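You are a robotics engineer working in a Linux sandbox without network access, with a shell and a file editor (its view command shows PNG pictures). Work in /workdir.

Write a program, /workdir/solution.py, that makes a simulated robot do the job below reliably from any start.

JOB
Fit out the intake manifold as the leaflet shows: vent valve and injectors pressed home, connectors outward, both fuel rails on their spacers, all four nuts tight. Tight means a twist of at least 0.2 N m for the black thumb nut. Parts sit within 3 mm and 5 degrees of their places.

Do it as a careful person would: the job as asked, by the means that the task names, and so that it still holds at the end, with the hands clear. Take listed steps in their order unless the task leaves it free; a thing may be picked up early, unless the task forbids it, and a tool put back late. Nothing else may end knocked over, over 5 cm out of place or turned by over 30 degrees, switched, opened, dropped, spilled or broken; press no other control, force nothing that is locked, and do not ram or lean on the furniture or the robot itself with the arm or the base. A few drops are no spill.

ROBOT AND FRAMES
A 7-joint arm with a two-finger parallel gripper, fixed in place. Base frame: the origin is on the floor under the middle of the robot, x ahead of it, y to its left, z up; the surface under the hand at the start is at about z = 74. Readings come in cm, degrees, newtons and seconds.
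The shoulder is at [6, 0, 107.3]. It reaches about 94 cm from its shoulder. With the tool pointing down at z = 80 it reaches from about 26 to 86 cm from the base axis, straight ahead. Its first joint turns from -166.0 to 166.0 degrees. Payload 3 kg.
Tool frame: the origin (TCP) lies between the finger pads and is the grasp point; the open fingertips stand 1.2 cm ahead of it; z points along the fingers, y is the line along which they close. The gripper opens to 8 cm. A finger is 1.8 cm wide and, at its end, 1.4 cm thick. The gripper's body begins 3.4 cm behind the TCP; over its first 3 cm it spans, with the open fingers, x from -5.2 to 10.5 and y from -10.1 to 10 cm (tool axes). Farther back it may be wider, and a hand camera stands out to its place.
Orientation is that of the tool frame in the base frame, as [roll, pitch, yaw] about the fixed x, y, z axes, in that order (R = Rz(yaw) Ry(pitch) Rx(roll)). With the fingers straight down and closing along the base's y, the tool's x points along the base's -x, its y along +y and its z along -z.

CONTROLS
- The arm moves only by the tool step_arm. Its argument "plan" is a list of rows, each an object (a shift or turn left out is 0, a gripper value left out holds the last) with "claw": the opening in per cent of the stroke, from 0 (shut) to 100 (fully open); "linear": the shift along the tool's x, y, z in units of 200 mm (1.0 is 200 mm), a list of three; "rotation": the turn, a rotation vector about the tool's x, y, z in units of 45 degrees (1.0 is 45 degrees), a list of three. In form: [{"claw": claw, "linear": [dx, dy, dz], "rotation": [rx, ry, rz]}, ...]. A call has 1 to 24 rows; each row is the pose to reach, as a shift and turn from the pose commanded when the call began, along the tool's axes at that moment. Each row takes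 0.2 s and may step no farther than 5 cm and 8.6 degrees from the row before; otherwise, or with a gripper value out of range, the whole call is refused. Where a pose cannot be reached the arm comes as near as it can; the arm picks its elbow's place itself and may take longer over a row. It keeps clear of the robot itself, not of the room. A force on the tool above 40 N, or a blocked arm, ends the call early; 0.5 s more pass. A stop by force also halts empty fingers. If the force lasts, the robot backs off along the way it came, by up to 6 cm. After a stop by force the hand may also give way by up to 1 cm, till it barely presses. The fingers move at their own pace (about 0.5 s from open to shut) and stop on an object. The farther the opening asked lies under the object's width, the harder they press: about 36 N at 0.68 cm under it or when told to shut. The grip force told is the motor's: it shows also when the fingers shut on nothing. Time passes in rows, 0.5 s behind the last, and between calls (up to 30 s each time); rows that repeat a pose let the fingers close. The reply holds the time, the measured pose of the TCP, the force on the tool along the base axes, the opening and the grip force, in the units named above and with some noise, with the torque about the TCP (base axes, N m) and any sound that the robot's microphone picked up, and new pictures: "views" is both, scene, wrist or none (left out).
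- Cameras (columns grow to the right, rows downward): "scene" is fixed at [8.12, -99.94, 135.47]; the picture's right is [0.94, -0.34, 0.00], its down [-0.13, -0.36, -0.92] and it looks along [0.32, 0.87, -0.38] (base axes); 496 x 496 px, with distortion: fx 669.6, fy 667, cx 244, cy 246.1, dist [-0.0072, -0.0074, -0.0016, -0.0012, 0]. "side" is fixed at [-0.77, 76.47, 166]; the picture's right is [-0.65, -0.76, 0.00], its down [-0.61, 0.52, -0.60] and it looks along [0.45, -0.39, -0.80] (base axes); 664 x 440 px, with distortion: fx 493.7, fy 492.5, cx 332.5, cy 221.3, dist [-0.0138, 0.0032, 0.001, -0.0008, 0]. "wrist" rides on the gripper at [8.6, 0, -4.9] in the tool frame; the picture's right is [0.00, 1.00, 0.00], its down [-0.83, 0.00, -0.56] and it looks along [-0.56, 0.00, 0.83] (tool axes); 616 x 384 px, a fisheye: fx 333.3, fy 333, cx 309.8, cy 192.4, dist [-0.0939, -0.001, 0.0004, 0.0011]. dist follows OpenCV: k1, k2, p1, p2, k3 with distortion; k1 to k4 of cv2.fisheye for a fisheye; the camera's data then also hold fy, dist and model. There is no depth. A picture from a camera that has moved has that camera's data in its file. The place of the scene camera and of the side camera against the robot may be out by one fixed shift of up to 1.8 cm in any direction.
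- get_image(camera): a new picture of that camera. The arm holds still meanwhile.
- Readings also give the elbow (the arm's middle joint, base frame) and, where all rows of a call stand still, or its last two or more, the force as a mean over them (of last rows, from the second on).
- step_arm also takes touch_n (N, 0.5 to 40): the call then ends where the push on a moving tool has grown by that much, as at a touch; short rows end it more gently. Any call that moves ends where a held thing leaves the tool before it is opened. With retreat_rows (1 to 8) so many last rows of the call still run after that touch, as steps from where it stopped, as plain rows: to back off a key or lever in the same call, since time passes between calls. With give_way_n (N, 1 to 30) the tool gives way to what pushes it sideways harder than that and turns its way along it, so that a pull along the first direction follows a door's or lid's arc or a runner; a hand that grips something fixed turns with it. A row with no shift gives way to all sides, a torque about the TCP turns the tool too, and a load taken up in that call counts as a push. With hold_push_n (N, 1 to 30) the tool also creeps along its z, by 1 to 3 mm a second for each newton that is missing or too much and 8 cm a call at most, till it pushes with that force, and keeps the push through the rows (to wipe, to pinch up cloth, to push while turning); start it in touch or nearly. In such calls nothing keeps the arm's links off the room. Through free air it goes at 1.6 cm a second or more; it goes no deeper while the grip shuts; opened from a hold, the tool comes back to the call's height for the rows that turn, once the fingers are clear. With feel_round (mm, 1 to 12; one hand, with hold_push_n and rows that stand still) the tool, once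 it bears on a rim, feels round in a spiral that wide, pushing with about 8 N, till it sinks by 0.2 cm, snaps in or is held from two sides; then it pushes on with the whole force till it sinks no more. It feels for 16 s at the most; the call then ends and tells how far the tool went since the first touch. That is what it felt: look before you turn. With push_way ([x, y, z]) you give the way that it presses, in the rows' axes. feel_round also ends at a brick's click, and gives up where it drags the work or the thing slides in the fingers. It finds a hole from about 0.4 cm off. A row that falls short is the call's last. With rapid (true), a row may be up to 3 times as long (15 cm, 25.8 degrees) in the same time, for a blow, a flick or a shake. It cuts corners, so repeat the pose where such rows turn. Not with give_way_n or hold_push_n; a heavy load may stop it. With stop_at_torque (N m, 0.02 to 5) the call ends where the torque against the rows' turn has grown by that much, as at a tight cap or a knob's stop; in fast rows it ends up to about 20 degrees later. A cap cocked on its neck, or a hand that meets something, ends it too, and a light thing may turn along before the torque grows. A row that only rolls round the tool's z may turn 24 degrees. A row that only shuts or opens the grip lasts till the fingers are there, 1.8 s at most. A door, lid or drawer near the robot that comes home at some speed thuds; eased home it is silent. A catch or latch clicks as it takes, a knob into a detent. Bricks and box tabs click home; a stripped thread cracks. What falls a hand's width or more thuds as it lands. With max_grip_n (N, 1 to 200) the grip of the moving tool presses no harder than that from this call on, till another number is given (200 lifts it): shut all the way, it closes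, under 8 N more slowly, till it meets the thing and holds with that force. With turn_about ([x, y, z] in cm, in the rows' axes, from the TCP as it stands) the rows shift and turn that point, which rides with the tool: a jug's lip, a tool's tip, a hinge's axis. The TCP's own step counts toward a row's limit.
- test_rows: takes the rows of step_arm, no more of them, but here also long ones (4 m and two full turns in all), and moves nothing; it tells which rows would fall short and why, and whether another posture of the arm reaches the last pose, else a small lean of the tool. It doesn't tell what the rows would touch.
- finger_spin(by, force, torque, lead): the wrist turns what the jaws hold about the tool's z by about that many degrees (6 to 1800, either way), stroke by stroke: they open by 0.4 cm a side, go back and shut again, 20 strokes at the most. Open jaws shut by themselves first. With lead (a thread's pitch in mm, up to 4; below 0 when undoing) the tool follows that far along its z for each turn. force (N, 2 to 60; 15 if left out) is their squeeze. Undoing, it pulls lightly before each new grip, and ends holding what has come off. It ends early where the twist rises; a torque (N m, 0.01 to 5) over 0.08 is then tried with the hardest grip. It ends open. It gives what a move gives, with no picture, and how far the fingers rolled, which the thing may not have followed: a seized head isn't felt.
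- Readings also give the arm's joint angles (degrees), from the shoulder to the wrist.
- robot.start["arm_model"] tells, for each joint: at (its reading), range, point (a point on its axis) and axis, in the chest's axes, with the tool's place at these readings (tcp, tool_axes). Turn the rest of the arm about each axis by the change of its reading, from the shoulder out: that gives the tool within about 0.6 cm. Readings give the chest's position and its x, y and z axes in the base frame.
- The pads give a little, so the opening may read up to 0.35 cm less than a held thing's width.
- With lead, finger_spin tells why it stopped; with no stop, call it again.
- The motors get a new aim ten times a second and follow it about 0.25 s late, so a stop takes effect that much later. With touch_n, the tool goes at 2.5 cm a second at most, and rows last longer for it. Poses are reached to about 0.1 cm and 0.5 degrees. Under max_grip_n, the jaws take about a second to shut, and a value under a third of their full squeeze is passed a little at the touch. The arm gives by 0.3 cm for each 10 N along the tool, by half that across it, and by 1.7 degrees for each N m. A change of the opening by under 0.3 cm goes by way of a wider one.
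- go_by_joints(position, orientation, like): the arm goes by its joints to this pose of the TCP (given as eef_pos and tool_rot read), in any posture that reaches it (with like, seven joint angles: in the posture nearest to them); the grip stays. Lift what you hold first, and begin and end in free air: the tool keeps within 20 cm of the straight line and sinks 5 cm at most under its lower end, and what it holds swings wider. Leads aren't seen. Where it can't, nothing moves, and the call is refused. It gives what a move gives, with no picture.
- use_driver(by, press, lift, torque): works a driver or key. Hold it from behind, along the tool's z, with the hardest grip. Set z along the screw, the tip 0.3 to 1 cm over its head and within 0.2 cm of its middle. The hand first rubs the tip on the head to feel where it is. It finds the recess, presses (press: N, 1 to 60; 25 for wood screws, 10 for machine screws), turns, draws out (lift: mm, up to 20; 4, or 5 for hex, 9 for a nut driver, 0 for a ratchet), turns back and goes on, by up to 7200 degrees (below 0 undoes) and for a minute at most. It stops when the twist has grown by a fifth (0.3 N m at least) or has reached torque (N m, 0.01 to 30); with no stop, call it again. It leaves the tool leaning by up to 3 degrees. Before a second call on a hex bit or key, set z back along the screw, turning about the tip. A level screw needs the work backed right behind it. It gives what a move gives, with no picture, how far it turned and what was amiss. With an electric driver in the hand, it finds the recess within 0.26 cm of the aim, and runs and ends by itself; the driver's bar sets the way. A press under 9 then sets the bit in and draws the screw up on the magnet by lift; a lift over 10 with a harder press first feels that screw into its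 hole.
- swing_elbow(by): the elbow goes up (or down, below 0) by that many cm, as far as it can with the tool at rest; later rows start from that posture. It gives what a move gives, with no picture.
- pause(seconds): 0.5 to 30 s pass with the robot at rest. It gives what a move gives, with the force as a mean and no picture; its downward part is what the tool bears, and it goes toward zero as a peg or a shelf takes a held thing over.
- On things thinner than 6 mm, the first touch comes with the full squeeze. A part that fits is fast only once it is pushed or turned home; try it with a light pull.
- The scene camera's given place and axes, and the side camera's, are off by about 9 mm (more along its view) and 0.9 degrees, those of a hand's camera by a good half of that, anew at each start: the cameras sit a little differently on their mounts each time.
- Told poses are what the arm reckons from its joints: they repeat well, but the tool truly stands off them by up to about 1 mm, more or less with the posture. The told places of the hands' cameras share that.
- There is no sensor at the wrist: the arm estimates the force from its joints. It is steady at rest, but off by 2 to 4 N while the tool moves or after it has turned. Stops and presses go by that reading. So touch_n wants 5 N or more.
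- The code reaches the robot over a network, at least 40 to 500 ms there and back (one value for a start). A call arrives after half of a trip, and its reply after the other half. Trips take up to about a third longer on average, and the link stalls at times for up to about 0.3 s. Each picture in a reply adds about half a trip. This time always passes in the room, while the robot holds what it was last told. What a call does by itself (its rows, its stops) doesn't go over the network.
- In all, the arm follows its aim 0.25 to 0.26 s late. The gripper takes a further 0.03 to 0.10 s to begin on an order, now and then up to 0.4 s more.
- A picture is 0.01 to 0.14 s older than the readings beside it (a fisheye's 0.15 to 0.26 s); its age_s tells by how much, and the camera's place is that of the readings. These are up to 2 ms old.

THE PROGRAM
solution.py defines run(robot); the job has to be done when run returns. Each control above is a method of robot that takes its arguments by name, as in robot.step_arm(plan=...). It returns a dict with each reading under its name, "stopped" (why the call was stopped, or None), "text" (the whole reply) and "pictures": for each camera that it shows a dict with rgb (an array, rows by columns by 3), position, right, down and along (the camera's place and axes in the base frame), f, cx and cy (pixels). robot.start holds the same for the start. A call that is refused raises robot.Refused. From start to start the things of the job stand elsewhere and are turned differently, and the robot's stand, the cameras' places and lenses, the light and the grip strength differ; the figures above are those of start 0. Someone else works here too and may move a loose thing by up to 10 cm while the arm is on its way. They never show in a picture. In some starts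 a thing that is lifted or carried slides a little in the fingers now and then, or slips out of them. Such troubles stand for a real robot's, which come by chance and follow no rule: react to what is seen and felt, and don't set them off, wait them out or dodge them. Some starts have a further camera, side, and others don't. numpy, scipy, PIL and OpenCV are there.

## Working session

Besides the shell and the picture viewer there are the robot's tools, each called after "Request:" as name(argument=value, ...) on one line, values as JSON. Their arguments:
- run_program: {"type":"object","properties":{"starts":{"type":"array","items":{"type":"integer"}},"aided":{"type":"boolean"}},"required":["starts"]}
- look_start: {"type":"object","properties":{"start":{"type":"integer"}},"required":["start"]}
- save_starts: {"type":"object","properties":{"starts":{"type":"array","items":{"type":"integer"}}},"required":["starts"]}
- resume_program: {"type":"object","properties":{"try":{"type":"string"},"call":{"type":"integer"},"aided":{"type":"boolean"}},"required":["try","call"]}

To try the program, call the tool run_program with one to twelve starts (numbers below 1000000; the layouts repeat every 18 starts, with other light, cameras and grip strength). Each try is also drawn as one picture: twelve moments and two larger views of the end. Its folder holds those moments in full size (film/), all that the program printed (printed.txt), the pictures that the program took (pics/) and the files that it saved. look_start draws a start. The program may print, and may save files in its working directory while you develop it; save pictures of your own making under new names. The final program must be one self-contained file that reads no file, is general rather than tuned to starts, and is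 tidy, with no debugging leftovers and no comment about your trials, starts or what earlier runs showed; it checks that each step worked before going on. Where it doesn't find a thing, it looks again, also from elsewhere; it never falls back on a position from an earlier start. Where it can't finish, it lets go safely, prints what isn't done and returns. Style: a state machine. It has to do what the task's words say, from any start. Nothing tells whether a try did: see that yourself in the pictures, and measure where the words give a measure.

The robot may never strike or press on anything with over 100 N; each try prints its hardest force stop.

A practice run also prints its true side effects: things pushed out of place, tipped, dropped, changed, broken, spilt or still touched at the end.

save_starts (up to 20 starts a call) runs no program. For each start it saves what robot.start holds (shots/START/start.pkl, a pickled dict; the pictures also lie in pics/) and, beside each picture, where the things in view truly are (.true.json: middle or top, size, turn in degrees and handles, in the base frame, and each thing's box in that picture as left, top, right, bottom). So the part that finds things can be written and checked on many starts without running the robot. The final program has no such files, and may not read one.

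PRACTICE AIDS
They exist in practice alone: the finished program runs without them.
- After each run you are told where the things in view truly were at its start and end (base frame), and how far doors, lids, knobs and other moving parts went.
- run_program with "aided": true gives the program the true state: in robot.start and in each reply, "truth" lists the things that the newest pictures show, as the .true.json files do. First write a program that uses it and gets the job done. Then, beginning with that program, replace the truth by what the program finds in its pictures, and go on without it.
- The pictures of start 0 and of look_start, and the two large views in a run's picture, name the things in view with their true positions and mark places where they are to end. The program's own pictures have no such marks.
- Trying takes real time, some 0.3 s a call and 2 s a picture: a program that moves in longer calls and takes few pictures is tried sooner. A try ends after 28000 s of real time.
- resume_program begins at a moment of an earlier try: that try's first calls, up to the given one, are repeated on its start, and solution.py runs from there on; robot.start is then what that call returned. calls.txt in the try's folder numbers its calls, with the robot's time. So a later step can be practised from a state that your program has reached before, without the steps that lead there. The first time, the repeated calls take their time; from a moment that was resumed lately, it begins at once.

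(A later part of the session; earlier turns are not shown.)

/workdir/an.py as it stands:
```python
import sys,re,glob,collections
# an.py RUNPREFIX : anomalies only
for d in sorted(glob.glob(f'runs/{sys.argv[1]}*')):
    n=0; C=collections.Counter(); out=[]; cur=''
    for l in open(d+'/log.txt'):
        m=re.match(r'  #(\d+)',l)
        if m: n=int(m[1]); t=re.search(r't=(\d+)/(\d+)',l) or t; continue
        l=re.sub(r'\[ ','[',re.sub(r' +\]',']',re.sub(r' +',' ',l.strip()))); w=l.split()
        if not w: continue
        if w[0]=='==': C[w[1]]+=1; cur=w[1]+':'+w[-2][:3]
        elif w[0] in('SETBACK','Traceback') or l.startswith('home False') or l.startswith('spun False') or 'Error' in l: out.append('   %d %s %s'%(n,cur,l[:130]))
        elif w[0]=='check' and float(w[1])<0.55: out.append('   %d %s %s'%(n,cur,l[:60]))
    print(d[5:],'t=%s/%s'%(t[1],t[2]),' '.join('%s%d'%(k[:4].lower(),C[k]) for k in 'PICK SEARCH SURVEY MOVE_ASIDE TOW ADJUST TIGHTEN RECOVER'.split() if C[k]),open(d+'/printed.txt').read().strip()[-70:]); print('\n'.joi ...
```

Request:
run_program(starts=[108,113,114,118,119,121,122,109], aided=true)

```text
start 108: the program ran to its end; ended at 196 s after 64 calls; force stops 0; side effects: none; picture: runs/028_start108/film.png
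truly, at the start (base frame, cm): rail spacer middle [53.7, 1.7, 75.5], turned 69.0 degrees; rail spacer middle [65.6, -3.4, 75.5], turned -90.0 degrees; rail spacer middle [32.5, -15.7, 75.5], turned -60.0 degrees; rail spacer middle [61.0, -0.4, 75.5], turned -83.0 degrees; fuel rail middle [72.8, 47.8, 75.2], turned -88.0 degrees; fuel rail middle [73.2, 0.5, 75.2], turned -92.0 degrees; fuel injector middle [33.2, 40.2, 74.9], turned -81.0 degrees; fuel injector middle [34.0, 56.7, 74.9], turned 0.0 degrees; fuel injector middle [35.3, 45.8, 74.9], turned 102.0 degrees; fuel injector middle [56.9, 69.8, 74.9], turned -165.0 degrees; fuel injector middle [33.5, 28.7, 74.9], turned 109.0 degrees; fuel injector middle [64.2, 50.1, 74.9], turned 67.0 degrees; fuel injector middle [46.8, 69.3, 74.9], turned 120.0 degrees; fuel injector middle [69.5, 23.9, 74.9], turned 46.0 degrees; black thumb nut middle [55.4, -6.2, 75.6], turned 177.0 degrees; black thumb nut middle [58.8, -25.4, 74.8], turned 117.0 degrees
truly, at the end (base frame, cm): rail spacer middle [53.7, 1.7, 75.5], turned 69.0 degrees; rail spacer middle [65.6, -3.4, 75.5], turned -90.0 degrees; rail spacer middle [32.5, -15.7, 75.5], turned -60.0 degrees; rail spacer middle [61.0, -0.4, 75.5], turned -83.0 degrees; fuel rail middle [72.8, 47.8, 75.2], turned -88.0 degrees; fuel rail middle [73.2, 0.5, 75.2], turned -92.0 degrees; fuel injector middle [33.2, 40.2, 74.9], turned -81.0 degrees; fuel injector middle [34.0, 56.7, 74.9], turned 0.0 degrees; fuel injector middle [36.7, -25.5, 74.9], turned 104.0 degrees; fuel injector middle [56.9, 69.8, 74.9], turned -165.0 degrees; fuel injector middle [33.5, 28.7, 74.9], turned 109.0 degrees; fuel injector middle [64.2, 50.1, 74.9], turned 67.0 degrees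; fuel injector middle [46.8, 69.3, 74.9], turned 120.0 degrees; fuel injector middle [69.5, 23.9, 74.9], turned 46.0 degrees; black thumb nut middle [55.4, -6.2, 75.6], turned 177.0 degrees; black thumb nut middle [58.8, -25.4, 74.8], turned 117.0 degrees
Not done: 8 x injector, 4 x spacer, 2 x fuel rail, 4 x nut

start 113: the program ran to its end; ended at 3846 s after 665 calls; force stops 0; side effects: none; picture: runs/028_start113/film.png
truly, at the start (base frame, cm): rail spacer middle [62.7, -7.1, 75.5], turned 149.0 degrees; rail spacer middle [48.8, 4.7, 75.5], turned -146.0 degrees; rail spacer middle [70.9, -7.0, 75.5], turned -72.0 degrees; rail spacer middle [66.5, 10.8, 74.8], turned -134.0 degrees; fuel rail middle [43.1, 68.3, 75.2], turned -44.0 degrees; fuel rail middle [76.4, 28.9, 75.2], turned -45.0 degrees; fuel injector middle [35.7, 22.7, 74.9], turned -146.0 degrees; fuel injector middle [18.3, 57.1, 74.9], turned -30.0 degrees; fuel injector middle [16.3, 54.5, 74.9], turned -131.0 degrees; fuel injector middle [37.6, 57.8, 74.9], turned 32.0 degrees; fuel injector middle [30.9, 65.4, 74.9], turned 142.0 degrees; fuel injector middle [18.2, 36.6, 74.9], turned 37.0 degrees; fuel injector middle [42.8, 55.8, 74.9], turned 62.0 degrees; fuel injector middle [10.5, 48.4, 74.9], turned -75.0 degrees; black thumb nut middle [74.8, 6.8, 75.6], turned -163.0 degrees; black thumb nut middle [39.8, 14.8, 74.8], turned 24.0 degrees
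truly, at the end (base frame, cm): rail spacer middle [48.5, 41.7, 84.5], turned -160.0 degrees; rail spacer middle [37.4, 30.7, 84.5], turned -111.0 degrees; rail spacer middle [64.4, 25.9, 84.5], turned -49.0 degrees; rail spacer middle [53.3, 14.9, 84.5], turned 17.0 degrees; fuel rail middle [57.3, 34.7, 85.6], turned 135.0 degrees; fuel rail middle [44.5, 21.9, 85.6], turned -45.0 degrees; fuel injector middle [62.7, 32.1, 82.3], turned 136.0 degrees; fuel injector middle [55.0, 8.6, 82.3], turned -46.0 degrees; fuel injector middle [47.1, 16.5, 82.3], turned -45.0 degrees; fuel injector middle [31.2, 32.4, 82.3], turned -47.0 degrees; fuel injector middle [54.7, 40.0, 82.3], turned 136.0 degrees; fuel injector middle [46.9, 47.9, 82.3], turned 133.0 degrees; fuel injector middle [70.6, 24.2, 82.3], turned 135.0 degrees; fuel injector middle [39.2, 24.4, 82.3], turned -45.0 degrees; black thumb nut middle [48.5, 41.7, 87.6], turned -153.0 degrees; black thumb nut middle [64.3, 25.9, 87.6], turned -27.0 degrees
The manifold is fitted out.

start 114: the program ran to its end; ended at 5258 s after 765 calls; force stops 0; side effects: none; picture: runs/028_start114/film.png
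truly, at the start (base frame, cm): rail spacer middle [55.5, 5.9, 75.5], turned 46.0 degrees; rail spacer middle [55.2, -21.3, 75.5], turned -106.0 degrees; rail spacer middle [55.1, 10.7, 75.5], turned -74.0 degrees; rail spacer middle [42.7, -10.7, 76.3], turned 109.0 degrees; fuel rail middle [63.3, 36.9, 75.2], turned -91.0 degrees; fuel rail middle [60.9, -7.9, 75.2], turned -89.0 degrees; fuel injector middle [26.2, 27.3, 74.9], turned -174.0 degrees; fuel injector middle [24.2, 47.7, 74.9], turned 65.0 degrees; fuel injector middle [20.4, 28.6, 74.9], turned 67.0 degrees; fuel injector middle [32.8, 36.8, 75.5], turned -106.0 degrees; fuel injector middle [46.5, 57.4, 74.9], turned -143.0 degrees; fuel injector middle [57.1, 19.5, 74.9], turned 162.0 degrees; fuel injector middle [54.9, 56.3, 74.9], turned -73.0 degrees; fuel injector middle [48.6, 40.1, 76.8], turned -174.0 degrees; black thumb nut middle [23.2, -6.3, 74.8], turned -52.0 degrees; black thumb nut middle [22.0, -16.8, 74.8], turned -64.0 degrees
truly, at the end (base frame, cm): rail spacer middle [33.1, 25.2, 84.5], turned 77.0 degrees; rail spacer middle [33.3, 2.8, 84.5], turned 6.0 degrees; rail spacer middle [48.8, 25.2, 84.5], turned 26.0 degrees; rail spacer middle [48.8, 2.8, 84.5], turned 152.0 degrees; fuel rail middle [31.9, 14.0, 85.6], turned -90.0 degrees; fuel rail middle [50.1, 14.0, 85.6], turned 90.0 degrees; fuel injector middle [30.0, -2.9, 82.3], turned -83.0 degrees; fuel injector middle [52.0, 19.6, 82.3], turned 88.0 degrees; fuel injector middle [52.0, -2.7, 82.3], turned 93.0 degrees; fuel injector middle [52.0, 8.4, 82.3], turned 89.0 degrees; fuel injector middle [30.0, 19.6, 82.3], turned -92.0 degrees; fuel injector middle [30.0, 8.4, 82.3], turned -91.0 degrees;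 fuel injector middle [30.0, 30.8, 82.3], turned -92.0 degrees; fuel injector middle [52.0, 30.8, 82.3], turned 90.0 degrees; black thumb nut middle [33.2, 2.8, 87.6], turned 5.0 degrees; black thumb nut middle [48.8, 2.8, 87.6], turned -48.0 degrees
Not done: 2 x injector, 1 x nut

start 118: the program ran to its end; ended at 6273 s after 765 calls; force stops 0; side effects: none; picture: runs/028_start118/film.png
truly, at the start (base frame, cm): rail spacer middle [38.8, -29.1, 75.5], turned -103.0 degrees; rail spacer middle [45.3, -53.8, 76.3], turned -66.0 degrees; rail spacer middle [58.9, -42.4, 75.5], turned -53.0 degrees; rail spacer middle [56.0, -71.7, 75.5], turned 167.0 degrees; fuel rail middle [75.5, 9.4, 75.2], turned -94.0 degrees; fuel rail middle [76.3, -49.2, 75.2], turned -90.0 degrees; fuel injector middle [48.2, 23.9, 74.9], turned 100.0 degrees; fuel injector middle [58.2, 21.5, 74.9], turned 51.0 degrees; fuel injector middle [65.9, 3.3, 74.9], turned 131.0 degrees; fuel injector middle [40.8, 15.0, 74.9], turned 169.0 degrees; fuel injector middle [40.6, 0.7, 74.9], turned 163.0 degrees; fuel injector middle [89.2, 7.3, 74.9], turned -20.0 degrees; fuel injector middle [69.7, 23.1, 74.9], turned 84.0 degrees; fuel injector middle [37.8, 5.6, 74.9], turned -5.0 degrees; black thumb nut middle [66.1, -60.1, 74.8], turned 91.0 degrees; black thumb nut middle [68.3, -47.1, 74.8], turned 52.0 degrees
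truly, at the end (base frame, cm): rail spacer middle [48.2, -9.8, 84.5], turned -75.0 degrees; rail spacer middle [48.1, -32.2, 84.5], turned -46.0 degrees; rail spacer middle [63.7, -32.2, 84.5], turned -29.0 degrees; rail spacer middle [63.8, -9.8, 84.5], turned 109.0 degrees; fuel rail middle [46.9, -21.0, 85.6], turned -90.0 degrees; fuel rail middle [65.1, -21.0, 85.6], turned 90.0 degrees; fuel injector middle [45.0, -37.8, 82.3], turned -90.0 degrees; fuel injector middle [67.0, -37.8, 82.3], turned 91.0 degrees; fuel injector middle [67.0, -26.6, 82.3], turned 91.0 degrees; fuel injector middle [67.0, -4.2, 82.3], turned 90.0 degrees; fuel injector middle [45.0, -15.4, 82.3], turned -90.0 degrees; fuel injector middle [45.0, -4.2, 82.3], turned -91.0 degrees; fuel injector middle [67.0, -15.4, 82.3], turned 90.0 degrees; fuel injector middle [45.0, -26.6, 82.3], turned -88.0 degrees; black thumb nut middle [63.8, -9.8, 87.6], turned 86.0 degrees; black thumb nut middle [48.2, -9.8, 87.6], turned 46.0 degrees
Not done: 1 x nut

start 119: the program ran to its end; ended at 2504 s after 615 calls; force stops 0; side effects: none; picture: runs/028_start119/film.png
truly, at the start (base frame, cm): rail spacer middle [39.6, -36.1, 75.5], turned -109.0 degrees; rail spacer middle [36.7, -13.1, 75.5], turned 48.0 degrees; rail spacer middle [19.3, -25.8, 75.5], turned 23.0 degrees; rail spacer middle [29.9, -38.0, 76.3], turned -115.0 degrees; fuel rail middle [86.5, -16.2, 75.2], turned 48.0 degrees; fuel rail middle [48.1, -51.8, 75.2], turned -134.0 degrees; fuel injector middle [84.3, 16.0, 74.9], turned -77.0 degrees; fuel injector middle [61.9, 15.8, 74.9], turned 13.0 degrees; fuel injector middle [88.5, 7.0, 74.9], turned -67.0 degrees; fuel injector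 middle [65.5, -0.2, 77.3], turned -69.0 degrees; fuel injector middle [59.5, 8.4, 75.5], turned 162.0 degrees; fuel injector middle [49.6, -1.0, 74.9], turned 175.0 degrees; fuel injector middle [81.2, -8.2, 74.9], turned -52.0 degrees; fuel injector middle [76.6, 21.5, 74.9], turned 39.0 degrees; black thumb nut middle [29.9, -58.2, 74.8], turned 67.0 degrees; black thumb nut middle [10.1, -44.0, 74.8], turned -132.0 degrees
truly, at the end (base frame, cm): rail spacer middle [66.4, -16.6, 84.5], turned -47.0 degrees; rail spacer middle [55.4, -5.6, 84.5], turned -50.0 degrees; rail spacer middle [39.6, -21.5, 84.5], turned 47.0 degrees; rail spacer middle [50.6, -32.5, 84.5], turned -85.0 degrees; fuel rail middle [46.7, -12.6, 85.6], turned -135.0 degrees; fuel rail middle [59.4, -25.4, 85.6], turned 45.0 degrees; fuel injector middle [49.2, -7.3, 82.3], turned -134.0 degrees; fuel injector middle [49.0, -38.8, 82.3], turned 42.0 degrees; fuel injector middle [64.8, -22.9, 82.3], turned 45.0 degrees; fuel injector middle [56.9, -30.8, 82.3], turned 45.0 degrees; fuel injector middle [41.3, -15.2, 82.3], turned -134.0 degrees; fuel injector middle [57.1, 0.6, 82.3], turned -136.0 degrees; fuel injector middle [72.7, -15.0, 82.3], turned 44.0 degrees; fuel injector middle [33.4, -23.1, 82.3], turned -135.0 degrees; black thumb nut middle [39.6, -21.5, 87.6], turned 78.0 degrees; black thumb nut middle [50.7, -32.5, 87.6], turned -112.0 degrees
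The manifold is fitted out.

start 121: the program ran to its end; ended at 1151 s after 436 calls; force stops 0; side effects: none; picture: runs/028_start121/film.png
truly, at the start (base frame, cm): rail spacer middle [67.2, -23.2, 75.5], turned -89.0 degrees; rail spacer middle [40.7, -48.1, 75.5], turned -178.0 degrees; rail spacer middle [46.6, -27.6, 75.5], turned 177.0 degrees; rail spacer middle [50.6, -32.9, 76.3], turned -143.0 degrees; fuel rail middle [72.2, 16.8, 75.2], turned -90.0 degrees; fuel rail middle [72.3, -35.8, 75.2], turned -91.0 degrees; fuel injector middle [36.4, 3.0, 74.9], turned -178.0 degrees; fuel injector middle [32.6, 14.2, 74.9], turned 1.0 degrees; fuel injector middle [66.2, 11.4, 74.9], turned 63.0 degrees; fuel injector middle [34.0, 29.1, 74.9], turned 12.0 degrees; fuel injector middle [62.0, 30.1, 74.9], turned -21.0 degrees; fuel injector middle [66.9, 4.1, 74.9], turned -11.0 degrees; fuel injector middle [80.3, 21.2, 74.9], turned 7.0 degrees; fuel injector middle [63.9, 18.3, 74.9], turned 70.0 degrees; black thumb nut middle [36.2, -16.7, 74.8], turned -17.0 degrees; black thumb nut middle [64.1, -33.8, 74.8], turned -50.0 degrees
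truly, at the end (base frame, cm): rail spacer middle [67.2, -23.2, 75.5], turned -89.0 degrees; rail spacer middle [40.7, -48.1, 75.5], turned -178.0 degrees; rail spacer middle [66.4, -42.5, 74.8], turned 165.0 degrees; rail spacer middle [56.9, -48.1, 75.5], turned -143.0 degrees; fuel rail middle [72.2, 16.8, 75.2], turned -90.0 degrees; fuel rail middle [72.3, -35.8, 75.2], turned -91.0 degrees; fuel injector middle [62.0, -11.6, 82.3], turned 91.0 degrees; fuel injector middle [40.0, -11.6, 82.3], turned -91.0 degrees; fuel injector middle [62.0, -22.8, 82.3], turned 91.0 degrees; fuel injector middle [62.0, -0.4, 82.3], turned 88.0 degrees; fuel injector middle [40.0, -0.4, 82.3], turned -90.0 degrees; fuel injector middle [40.0, 10.8, 82.3], turned -90.0 degrees; fuel injector middle [53.3, -28.3, 74.9], turned 84.0 degrees; fuel injector middle [40.0, -22.8, 82.3], turned -89.0 degrees; black thumb nut middle [36.2, -16.7, 74.8], turned -17.0 degrees; black thumb nut middle [64.1, -33.8, 74.8], turned -50.0 degrees
Not done: 1 x injector, 4 x spacer, 2 x fuel rail, 4 x nut

start 122: the program ran to its end; ended at 2683 s after 585 calls; force stops 0; side effects: none; picture: runs/028_start122/film.png
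truly, at the start (base frame, cm): rail spacer middle [73.0, 22.4, 75.5], turned -172.0 degrees; rail spacer middle [53.5, -3.6, 75.5], turned -98.0 degrees; rail spacer middle [65.2, 4.2, 75.5], turned 68.0 degrees; rail spacer middle [67.3, 8.0, 75.5], turned -139.0 degrees; fuel rail middle [47.9, 55.3, 75.2], turned -49.0 degrees; fuel rail middle [83.8, 19.9, 75.2], turned -47.0 degrees; fuel injector middle [31.6, 17.3, 74.9], turned 160.0 degrees; fuel injector middle [10.3, 34.0, 74.9], turned -167.0 degrees; fuel injector middle [14.2, 49.0, 74.9], turned -111.0 degrees; fuel injector middle [17.8, 30.0, 74.9], turned 62.0 degrees; fuel injector middle [35.8, 42.7, 76.8], turned 173.0 degrees; fuel injector middle [27.8, 57.6, 74.9], turned 128.0 degrees; fuel injector middle [24.6, 25.8, 74.9], turned 141.0 degrees; fuel injector middle [39.7, 50.3, 74.9], turned 32.0 degrees; black thumb nut middle [84.6, 9.8, 74.8], turned 167.0 degrees; black thumb nut middle [76.3, 18.0, 74.8], turned 50.0 degrees
truly, at the end (base frame, cm): rail spacer middle [48.5, 34.7, 84.5], turned -150.0 degrees; rail spacer middle [53.3, 7.7, 84.5], turned -69.0 degrees; rail spacer middle [64.4, 18.7, 84.5], turned 100.0 degrees; rail spacer middle [37.5, 23.6, 84.5], turned -108.0 degrees; fuel rail middle [57.3, 27.6, 85.6], turned 135.0 degrees; fuel rail middle [44.5, 14.8, 85.6], turned -45.0 degrees; fuel injector middle [70.5, 17.2, 82.3], turned 138.0 degrees; fuel injector middle [55.0, 1.5, 82.3], turned -43.0 degrees; fuel injector middle [46.9, 40.9, 82.3], turned 134.0 degrees; fuel injector middle [54.8, 33.0, 82.3], turned 135.0 degrees; fuel injector middle [62.7, 25.0, 82.3], turned 135.0 degrees; fuel injector middle [39.2, 17.4, 82.3], turned -44.0 degrees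; fuel injector middle [47.1, 9.4, 82.3], turned -45.0 degrees; fuel injector middle [31.3, 25.3, 82.3], turned -46.0 degrees; black thumb nut middle [64.3, 18.8, 87.6], turned 157.0 degrees; black thumb nut middle [53.3, 7.8, 87.6], turned -64.0 degrees
The manifold is fitted out.

start 109: the program ran to its end; ended at 3030 s after 641 calls; force stops 0; side effects: none; picture: runs/028_start109/film.png
truly, at the start (base frame, cm): rail spacer middle [64.3, 4.5, 75.5], turned 89.0 degrees; rail spacer middle [68.8, 24.7, 74.8], turned -127.0 degrees; rail spacer middle [70.3, 18.3, 75.5], turned 167.0 degrees; rail spacer middle [49.8, 6.6, 75.5], turned -60.0 degrees; fuel rail middle [39.2, 70.0, 75.2], turned -45.0 degrees; fuel rail middle [74.1, 35.0, 75.2], turned -45.0 degrees; fuel injector middle [18.2, 39.1, 74.9], turned 15.0 degrees; fuel injector middle [32.0, 61.5, 76.9], turned 32.0 degrees; fuel injector middle [4.1, 71.6, 74.9], turned 2.0 degrees; fuel injector middle [21.1, 76.8, 74.9], turned 7.0 degrees; fuel injector middle [13.1, 67.4, 74.9], turned 130.0 degrees; fuel injector middle [28.7, 72.4, 74.9], turned 134.0 degrees; fuel injector middle [8.9, 46.8, 74.9], turned -53.0 degrees; fuel injector middle [41.5, 78.9, 74.9], turned -91.0 degrees; black thumb nut middle [26.3, 28.6, 74.8], turned -56.0 degrees; black thumb nut middle [42.8, 10.5, 74.8], turned -11.0 degrees
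truly, at the end (base frame, cm): rail spacer middle [26.9, 41.2, 84.5], turned 162.0 degrees; rail spacer middle [53.8, 36.5, 84.5], turned -12.0 degrees; rail spacer middle [42.7, 25.4, 84.5], turned -164.0 degrees; rail spacer middle [37.9, 52.3, 84.5], turned -12.0 degrees; fuel rail middle [33.9, 32.4, 85.6], turned -45.0 degrees; fuel rail middle [46.7, 45.2, 85.6], turned 135.0 degrees; fuel injector middle [28.6, 35.0, 82.3], turned -45.0 degrees; fuel injector middle [36.5, 27.1, 82.3], turned -44.0 degrees; fuel injector middle [44.4, 19.2, 82.3], turned -45.0 degrees; fuel injector middle [20.6, 43.0, 82.3], turned -46.0 degrees; fuel injector middle [52.0, 42.7, 82.3], turned 136.0 degrees; fuel injector middle [44.2, 50.6, 82.3], turned 135.0 degrees; fuel injector middle [60.0, 34.8, 82.3], turned 135.0 degrees; fuel injector middle [36.2, 58.5, 82.3], turned 136.0 degrees; black thumb nut middle [53.7, 36.5, 87.6], turned -116.0 degrees; black thumb nut middle [42.7, 25.5, 87.6], turned -8.0 degrees
The manifold is fitted out.
```

```bash
cd /workdir; python3 an.py 028
```

```text
028_start108 t=196/317 pick2 sear6 surv1 move2 reco6 Not done: 8 x injector, 4 x spacer, 2 x fuel rail, 4 x nut
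   44 MOVE_ASIDE:inj SETBACK out of reach, approached as far as the arm can
   51 SEARCH:inj SETBACK out of reach, approached as far as the arm can
   53 SEARCH:inj SETBACK out of reach, approached as far as the arm can
   55 SEARCH:inj SETBACK out of reach, approached as far as the arm can
   57 SEARCH:inj SETBACK out of reach, approached as far as the arm can
   59 SEARCH:inj SETBACK out of reach, approached as far as the arm can
028_start109 t=3030/3094 pick23 sear4 surv1 move4 adju5 tigh8 The manifold is fitted out.
028_start113 t=3846/4384 pick23 sear4 surv1 move3 adju4 tigh10 reco1 The manifold is fitted out.
   99 PICK:inj SETBACK the fingers did not get hold of the injector
   577 TIGHTEN:nut spun False [] None [-0.01 -0.07 0.9]
   631 TIGHTEN:nut spun False [] None [-0. -0.06 0.94]
028_start114 t=5258/5642 pick24 sear5 surv1 move5 adju13 tigh13 reco15 Not done: 2 x injector, 1 x nut
   252 ADJUST:inj SETBACK out of reach
   282 ADJUST:inj SETBACK no room above a fitted part
   287 ADJUST:inj SETBACK no room above a fitted part
   292 ADJUST:inj SETBACK no room above a fitted part
   297 ADJUST:inj SETBACK no room above a fitted part
   352 ADJUST:inj SETBACK no room above a fitted part
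   357 ADJUST:inj SETBACK no room above a fitted part
   362 ADJUST:inj SETBACK no room above a fitted part
   367 ADJUST:inj SETBACK no room above a fitted part
   416 FIT:spa home False [0.06 0.09 3.83]
   422 FIT:spa home False [-0.01 0.02 3.81]
   428 FIT:spa home False [-0.04 0.05 3.68]
028_start118 t=6272/6956 pick25 sear6 surv1 move6 adju2 tigh12 reco1 Not done: 1 x nut
   403 FIT:spa home False [0.04 0.04 3.72]
   409 FIT:spa home False [-0.03 -0. 3.78]
   415 FIT:spa home False [-0.03 -0.01 3.76]
   600 TIGHTEN:nut spun False [] None [-0.09 -0.27 1.14]
   616 TIGHTEN:nut spun False [] None [0.05 -0.07 1.09]
   629 TIGHTEN:nut spun False [] the grip shut on nothing [-0.24 2.56 0.82]
   643 TIGHTEN:nut spun False [] the arm has no room for the strokes [-0.68 -0.01 1.34]
   644 TIGHTEN:nut SETBACK stopped in row 3: the held thing left the tool; the commanded pose is now the measured one
   661 TIGHTEN:nut spun False [] None [-0.1 -0.15 1.14]
   689 TIGHTEN:nut spun False [] None [0. -0.23 1.1]
028_start119 t=2503/2220 pick24 sear5 surv1 move4 adju4 tigh8 reco1 The manifold is fitted out.
   270 PICK:inj SETBACK the fingers did not get hold of the injector
028_start121 t=1151/1201 pick20 sear9 surv4 move7 adju4 reco2 Not done: 1 x injector, 4 x spacer, 2 x fuel rail, 4 x nut
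   126 RIGHT:inj SETBACK the injector slipped out
   355 MOVE_ASIDE:spa SETBACK the spacer slipped out
028_start122 t=2683/2717 pick21 sear2 surv1 move2 adju3 tigh9 The manifold is fitted out.
   557 TIGHTEN:nut spun False [] None [0.25 -0.24 1.17]
```

```bash
cd /workdir && ls && wc -l src/*.py && cat build.sh && cat src/a_geom.py src/b_arm.py
```

```text
P0.npy
P1.npy
__pycache__
an.py
build.sh
cal0.npy
cals.pkl
cals2.pkl
dv.py
ed.py
ex
fv.py
fv2.py
g1.py
g10.py
g11.py
g12.py
g13.py
g14.py
g15.py
g16.py
g17.py
g18.py
g19.py
g2.py
g20.py
g21.py
g22.py
g23.py
g24.py
g3.py
g4.py
g5.py
g6.py
g7.py
g8.py
g9.py
geo.py
lg.sh
ls.py
mont.py
pics
pr.py
pv.py
runs
sh.py
shots
shp.py
solution.py
src
st.py
st2.py
start0
sv.py
t1.py
t10.py
t11.py
t12.py
t13.py
t14.py
t15.py
t2.py
t3.py
t4.py
t5.py
t6.py
t7.py
t8.py
t9.py
tb.py
tmp
tr.py
v
   202 src/a_geom.py
   161 src/b_arm.py
   203 src/c_shapes.py
   153 src/d_world.py
   173 src/e_vision.py
   292 src/f_survey.py
   442 src/g_plan.py
   300 src/h_hand.py
   265 src/i_job.py
  2191 total
#!/bin/bash
# build.sh dev ['extra python'] | build.sh final
cd /workdir
if [ "$1" = dev ]; then cat src/*.py ex/dev.py ex/devrun.py > solution.py; echo -e "$2" >> solution.py
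else cat src/*.py | grep -v '#dev$' > solution.py; fi
python3 -m py_compile solution.py && wc -l solution.py
"""Fits out the intake manifold: vent valve, injectors, spacers, fuel rails, thumb nuts.

Lengths are in cm and forces in newtons. A state machine (see Job) takes one part at a
time through finding, picking, righting, fitting and checking, by the wrist camera.
"""
import collections
import contextlib
import enum
import functools
import itertools
import re

import cv2
import numpy as np
from scipy.ndimage import maximum_filter
from scipy.optimize import least_squares
from scipy.spatial.transform import Rotation

# --------------------------------------------------------------------------- geometry

EX, EY, UP = np.eye(3)


def norm(v):
    return np.sqrt(np.einsum("...i,...i", v, v))


def unit(v):
    v = np.asarray(v, float)
    return v / (norm(v)[..., None] + 1e-12)


def turn(axis, degrees):
    return Rotation.from_rotvec(unit(axis) * degrees, degrees=True).as_matrix()


def rotvec(R):
    """Rotation vector, in degrees."""
    return Rotation.from_matrix(R).as_rotvec(degrees=True)


def angle(a, b):
    return np.degrees(np.arccos(np.clip(np.sum(unit(a) * unit(b), -1), -1, 1)))


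def swing(a, b):
    """The shortest turn that takes direction a to direction b."""
    axis = np.cross(a, b)
    return turn(axis if norm(axis) > 1e-9 else np.cross(a, [0.6, 0.7, 0.4]), angle(a, b))


def heading(v):
    return np.degrees(np.arctan2(v[..., 1], v[..., 0]))


def wrap(degrees):
    return (degrees + 180) % 360 - 180


def level(v):
    return np.asarray(v, float) * [1, 1, 0]


def ramp(x, zero, one):
    return np.clip((x - zero) / (one - zero), 0, 1)


def first(item):
    return item[0]


def leading(flags):
    """How many flags are set before the first that is not."""
    return np.r_[flags, False].argmin()


def best_of(scored, count=None):
    return sorted(scored, key=first, reverse=True)[:count]


def circle(n):
    a = np.arange(n) * 2 * np.pi / n
    return np.c_[np.cos(a), np.sin(a), np.zeros(n)]


def sphere(n):
    z, a = 1 - (np.arange(n) + 0.5) * 2 / n, 2.39996 * np.arange(n)
    return np.c_[np.sqrt(1 - z * z) * np.cos(a), np.sqrt(1 - z * z) * np.sin(a), z]


def hand_down(yaw):
    """Fingers straight down, the camera looking toward the heading yaw."""
    return turn(UP, yaw) @ np.diag([-1.0, 1.0, -1.0])


class Pose:
    """A frame: its origin p and its axes, the columns of R."""

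    def __init__(self, p=(0, 0, 0), R=np.eye(3)):
        self.p, self.R = np.array(p, float), np.array(R, float)

    def __matmul__(self, other):
        return Pose(self.p + self.R @ other.p, self.R @ other.R)

    def __call__(self, points):
        return np.asarray(points, float) @ self.R.T + self.p

    def local(self, points):
        return (np.asarray(points, float) - self.p) @ self.R

    def inverse(self):
        return Pose(-self.p @ self.R, self.R.T)

    def shifted(self, by):
        return Pose(self.p + by, self.R)

    def turned(self, R, about):
        return Pose(about + R @ (self.p - about), R @ self.R)

    def toward(self, other, share):
        step = Rotation.from_rotvec(rotvec(self.R.T @ other.R) * share, degrees=True)
        return Pose(self.p + share * (other.p - self.p), self.R @ step.as_matrix())

    def apart(self, other):
        """Distance and angle to another pose."""
        return norm(other.p - self.p), norm(rotvec(self.R.T @ other.R))

    @property
    def axis(self):
        return self.R[:, 2]


def stack(poses):
    return np.reshape([o.p for o in poses], (-1, 3)), np.reshape([o.R for o in poses], (-1, 3, 3))


# ----------------------------------------------------------------------------- camera

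CAMERA = Pose([8.6, 0, -4.8], Rotation.from_matrix(
    [[0, -0.8266, -0.5628], [1, 0, 0], [0, -0.5628, 0.8266]]).as_matrix())


class View:
    """A picture of the wrist camera. mount is the camera's true pose in its told one."""

    def __init__(self, picture, tool, gap, mount):
        self.rgb = np.ascontiguousarray(picture["rgb"], np.uint8)
        self.smooth = cv2.GaussianBlur(self.rgb, (0, 0), 0.8)
        axes = np.c_[picture["right"], picture["down"], picture["along"]]
        self.told = Pose(picture["position"], Rotation.from_matrix(axes).as_matrix())
        self.tool = tool
        self.focal = np.array([picture["f"], picture.get("fy", picture["f"])])
        self.centre = np.array([picture["cx"], picture["cy"]])
        self.dist = np.array(picture["dist"], float)
        self.gap = gap
        self.remount(mount)

    def remount(self, mount):
        self.pose = self.told @ mount

    def stretch(self, theta):
        t, k = theta * theta, self.dist
        return 1 + t * (k[0] + t * (k[1] + t * (k[2] + t * k[3])))

    def project(self, points):
        c = self.pose.local(points)
        r = np.hypot(c[..., 0], c[..., 1]) + 1e-9
        theta = np.minimum(np.arctan2(r, c[..., 2]), 1.6)
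        return c[..., :2] * (theta * self.stretch(theta) / r)[..., None] * self.focal + self.centre

    def ray(self, pixels):
        xy = (np.asarray(pixels, float) - self.centre) / self.focal
        theta = r = norm(xy) + 1e-9
        for _ in range(12):
            theta = r / self.stretch(theta)
        rays = np.concatenate([xy * (np.sin(theta) / r)[..., None], np.cos(theta)[..., None]], -1)
        return rays @ self.pose.R.T

    def at_height(self, pixels, z):
        rays = self.ray(pixels)
        return self.pose.p + rays * ((z - self.pose.p[2]) / np.minimum(rays[..., 2], -1e-3))[..., None]

    def holds(self, pixels):
        """Which pixels lie inside the picture and the lens's circle."""
        size = np.array(self.rgb.shape[1::-1])
        return np.all((pixels > 4) & (pixels < size - 5), -1) & (norm(pixels - self.centre) < 0.5 * size[0])

    def sample(self, pixels, smooth=False):
        """Colours at these pixels (an array of any shape); black outside the picture."""
        pixels = np.asarray(pixels, np.float32)
        flat = pixels.reshape(-1, 2)
        grid = np.resize(flat, (len(flat) // 256 + 1, 256, 2))
        got = np.float32(cv2.remap(self.smooth if smooth else self.rgb, grid, None, cv2.INTER_LINEAR))
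        return got.reshape(-1, 3)[:len(flat)].reshape(pixels.shape[:-1] + (3,))


def viewpoint(target, distance, yaw, lean):
    """Tool pose whose camera faces target, leaning from the vertical toward the heading yaw."""
    R = turn(UP, yaw) @ turn(EY, -lean) @ np.array([[0.0, 1, 0], [1, 0, 0], [0, 0, -1]])
    return Pose(target - distance * R[:, 2], R) @ CAMERA.inverse()


# -------------------------------------------------------------------------------- arm

class Setback(Exception):
    """A step did not work out."""


class Kinematics:
    """The arm's chain, for many postures at a time. Angles are in degrees."""

    def __init__(self, start):
        model = start["arm_model"]
        chest = Pose(start["chest position"], np.array(start["chest axes"]).T)
        self.zero = np.array(model["at"])
        self.low, self.high = np.array(model["range"], float).T
        self.low[[1, 3]] = -60, 29  # the upper arm is not to lean far back, nor the elbow to pass its full stretch
        self.points = chest(model["point"])
        self.axes = unit(np.array(model["axis"]) @ chest.R.T)
        self.tool = chest @ Pose(model["tcp"], Rotation.from_matrix(np.array(model["tool_axes"]).T).as_matrix())
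        self.shoulder = self.points[0]
        self.cross = np.cross(np.eye(3), self.axes[:, None])

    def forward(self, q):
        """Tool positions and axes, and each joint's point and axis."""
        a = np.radians(np.atleast_2d(q) - self.zero)[:, :, None, None]
        steps = np.eye(3) + np.sin(a) * self.cross + (1 - np.cos(a)) * (self.cross @ self.cross)
        R, t, points, axes = np.tile(np.eye(3), (len(a), 1, 1)), 0, [], []
        for j in range(7):
            points.append(R @ self.points[j] + t)
            axes.append(R @ self.axes[j])
            R = R @ steps[:, j]
            t = points[j] - R @ self.points[j]
        return R @ self.tool.p + t, R @ self.tool.R, np.stack(points, 1), np.stack(axes, 1)

    def inverse(self, poses, seeds=None):
        """Postures for these poses, and how strained each is (infinite where out of reach)."""
        p, R = stack(poses)
        if seeds is None:
            q = np.tile([0.0, 20, 0, 115, 0, 45, 0], (len(p), 1))
            q[:, 0] = heading(p - 20 * R[:, :, 2] - self.shoulder)
            rest = np.swapaxes(self.forward(q)[1], 1, 2) @ R
            roll = np.degrees(np.arctan2(rest[:, 1, 0] - rest[:, 0, 1], rest[:, 0, 0] + rest[:, 1, 1]))
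            middle = (self.low[6] + self.high[6]) / 2
            q[:, 6] = middle + wrap(roll - middle)
        else:
            q = np.array(np.broadcast_to(seeds, (len(p), 7)), float)
        ease = np.array([1, 1, 0.3, 1, 1, 1, 1.0])
        for _ in range(30):
            at, now, points, axes = self.forward(q)
            miss = np.c_[(p - at) / 30, Rotation.from_matrix(R @ np.swapaxes(now, 1, 2)).as_rotvec()]
            if np.abs(miss).max() < 2e-4:
                break
            J = np.concatenate([np.cross(axes, at[:, None] - points) / 30, axes], 2)
            A = np.swapaxes(J, 1, 2) @ (J * ease[:, None]) + 2e-4 * np.eye(6)
            step = np.degrees(ease * (J @ np.linalg.solve(A, miss[..., None]))[..., 0])
            q += step * np.minimum(1, 20 / (np.abs(step).max(1, keepdims=True) + 1e-9))
            q[:, 3] = np.maximum(q[:, 3], self.low[3])
        spare = np.outer(4 + 8 * np.cos(np.radians(q[:, 4])) ** 2, np.arange(7) == 3)  # won by swinging the folded elbow out
        room = np.minimum(q - self.low, self.high + spare - q)
        strain = np.sum(np.maximum(0, 1 - room / 30) ** 2, 1) + ramp(q[:, 3] - self.high[3], -6, 6)
        return q, np.where((np.abs(miss).max(1) < 2e-3) & (room.min(1) > 6), strain, np.inf)


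class Arm:
    """Sends the tool along poses given in the base frame, and keeps the latest readings."""

    def __init__(self, robot):
        self.robot = robot
        self.chain = Kinematics(robot.start)
        self.mount = Pose()
        self.sounds = []  # snaps and pops not yet attended to, each with the tool's place
        self.read(robot.start)
        self.aim = self.pose

    def read(self, reply):
        self.pose = Pose(reply["eef_pos"], Rotation.from_euler("xyz", reply["tool_rot"], degrees=True).as_matrix())
        self.joints = np.array(reply["joint angles"], float)
        self.force = np.array(reply.get("mean force", reply["wrist_force"]), float)
        self.torque = np.array(reply["torque"], float)
        self.gap = reply["finger_gap"]
        self.squeeze = reply["grip_force"]
        self.stopped = reply["stopped"] or next((key for key in reply if key.startswith("out of reach")), None)
        self.sounds += [(sound, self.pose.p) for sound in re.findall("snap|pop", reply.get("heard") or "")]
        picture = reply.get("pictures", {}).get("wrist")
        self.view = View(picture, self.pose, self.gap, self.mount) if picture else None

    def call(self, control, **arguments):
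        """Any control that leaves the tool at a pose of its own choosing."""
        self.read(getattr(self.robot, control)(**arguments))
        self.aim = self.pose

    def picture(self):
        if self.view is None:
            picture = self.robot.get_image(camera="wrist")["pictures"]["wrist"]
            self.view = View(picture, self.pose, self.gap, self.mount)
        return self.view

    def send(self, rows, opening=None, look=False, **options):
        """One row for each pose. Tells whether all rows ran."""
        while rows:
            count = len(rows) if len(rows) <= 24 else min(24, len(rows) - 3)
            batch, rows, start = rows[:count], rows[count:], self.aim
            plan = [{"linear": (start.local(o.p) / 20).round(6).tolist(),
                     "rotation": (rotvec(start.R.T @ o.R) / 45).round(6).tolist()} for o in batch]
            if opening is not None:
                plan[0]["claw"] = float(np.clip(opening / 8 * 100, 0, 100))
            self.read(self.robot.step_arm(plan=plan, views="wrist" if look and not rows else "none", **options))
            free = not rows and norm(self.force) < 4 and batch[-1].apart(self.pose)[0] > 0.25
            self.aim = self.pose if free or self.stopped or "hold_push_n" in options else batch[-1]
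            if self.stopped:
                return False
        return True

    def move(self, *poses, step=4.5, rest=0, **options):
        """Straight from pose to pose, by step cm a row at the most, then so many rows at rest."""
        rows, last = [], self.aim
        for pose in poses:
            distance, degrees = last.apart(pose)
            count = int(np.ceil(max(distance / step, degrees / 8.3, 1e-6)))
            rows += [last.toward(pose, (k + 1) / count) for k in range(count)]
            last = pose
        return self.send(rows + [last] * rest, **options)

    def glide(self, path, step=4.7, rest=0, **options):
        """Along a finely divided path, easing in and out and round its corners."""
        path = [self.aim] + path
        ways = np.diff(stack(path)[0], axis=0)
        bends = np.r_[0, norm(np.diff(ways / (norm(ways)[:, None] + 0.05), axis=0)) ** 2]
        cost = [max(d / step, a / 8.2) for d, a in (a.apart(b) for a, b in zip(path, path[1:]))]
        done = np.r_[0, np.cumsum(cost + 0.3 * (bends + np.roll(bends, -1)) + 1e-9)]
        pace = np.r_[0.55, np.ones(max(0, int(np.ceil(done[-1] - 1.35)))), 0.6, 0.2]
        marks = np.interp(np.cumsum(pace) / pace.sum() * done[-1], done, np.arange(len(path)))
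        rows = [path[int(m)].toward(path[min(int(m) + 1, len(path) - 1)], m % 1) for m in marks[:-1]]
        return self.send(rows + [path[-1]] * (1 + rest), **options)

    def sweep(self, goal):
        """A path to goal as the joints would go, rising evenly, and its postures; no path if goal is out of reach."""
        q, strain = self.chain.inverse([self.aim, goal])
        q[0, 6] = self.joints[6] + wrap(q[0, 6] - self.joints[6])
        postures = np.linspace(*q, 50)
        p, R = self.chain.forward(postures)[:2]
        p[:, 2] = np.linspace(self.aim.p[2], goal.p[2], 50)
        return ([self.aim, *map(Pose, p[1:-1], R[1:-1]), goal] if np.isfinite(strain[1]) else None), postures

    def leap(self, pose, posture):
        """Goes to a pose by the joints, if the arm can."""
        with contextlib.suppress(self.robot.Refused):
            self.call("go_by_joints", position=pose.p.tolist(), like=posture.tolist(),
                      orientation=Rotation.from_matrix(pose.R).as_euler("xyz", degrees=True).tolist())

    def raise_elbow(self):
        if abs(self.joints[2]) > 25:
            with contextlib.suppress(self.robot.Refused):
                self.call("swing_elbow", by=12)

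    def grip(self, force=200, **options):
        self.send([self.aim], opening=0, max_grip_n=force, **options)

    def open(self, opening, **options):
        self.send([self.aim], opening=opening, **options)
```

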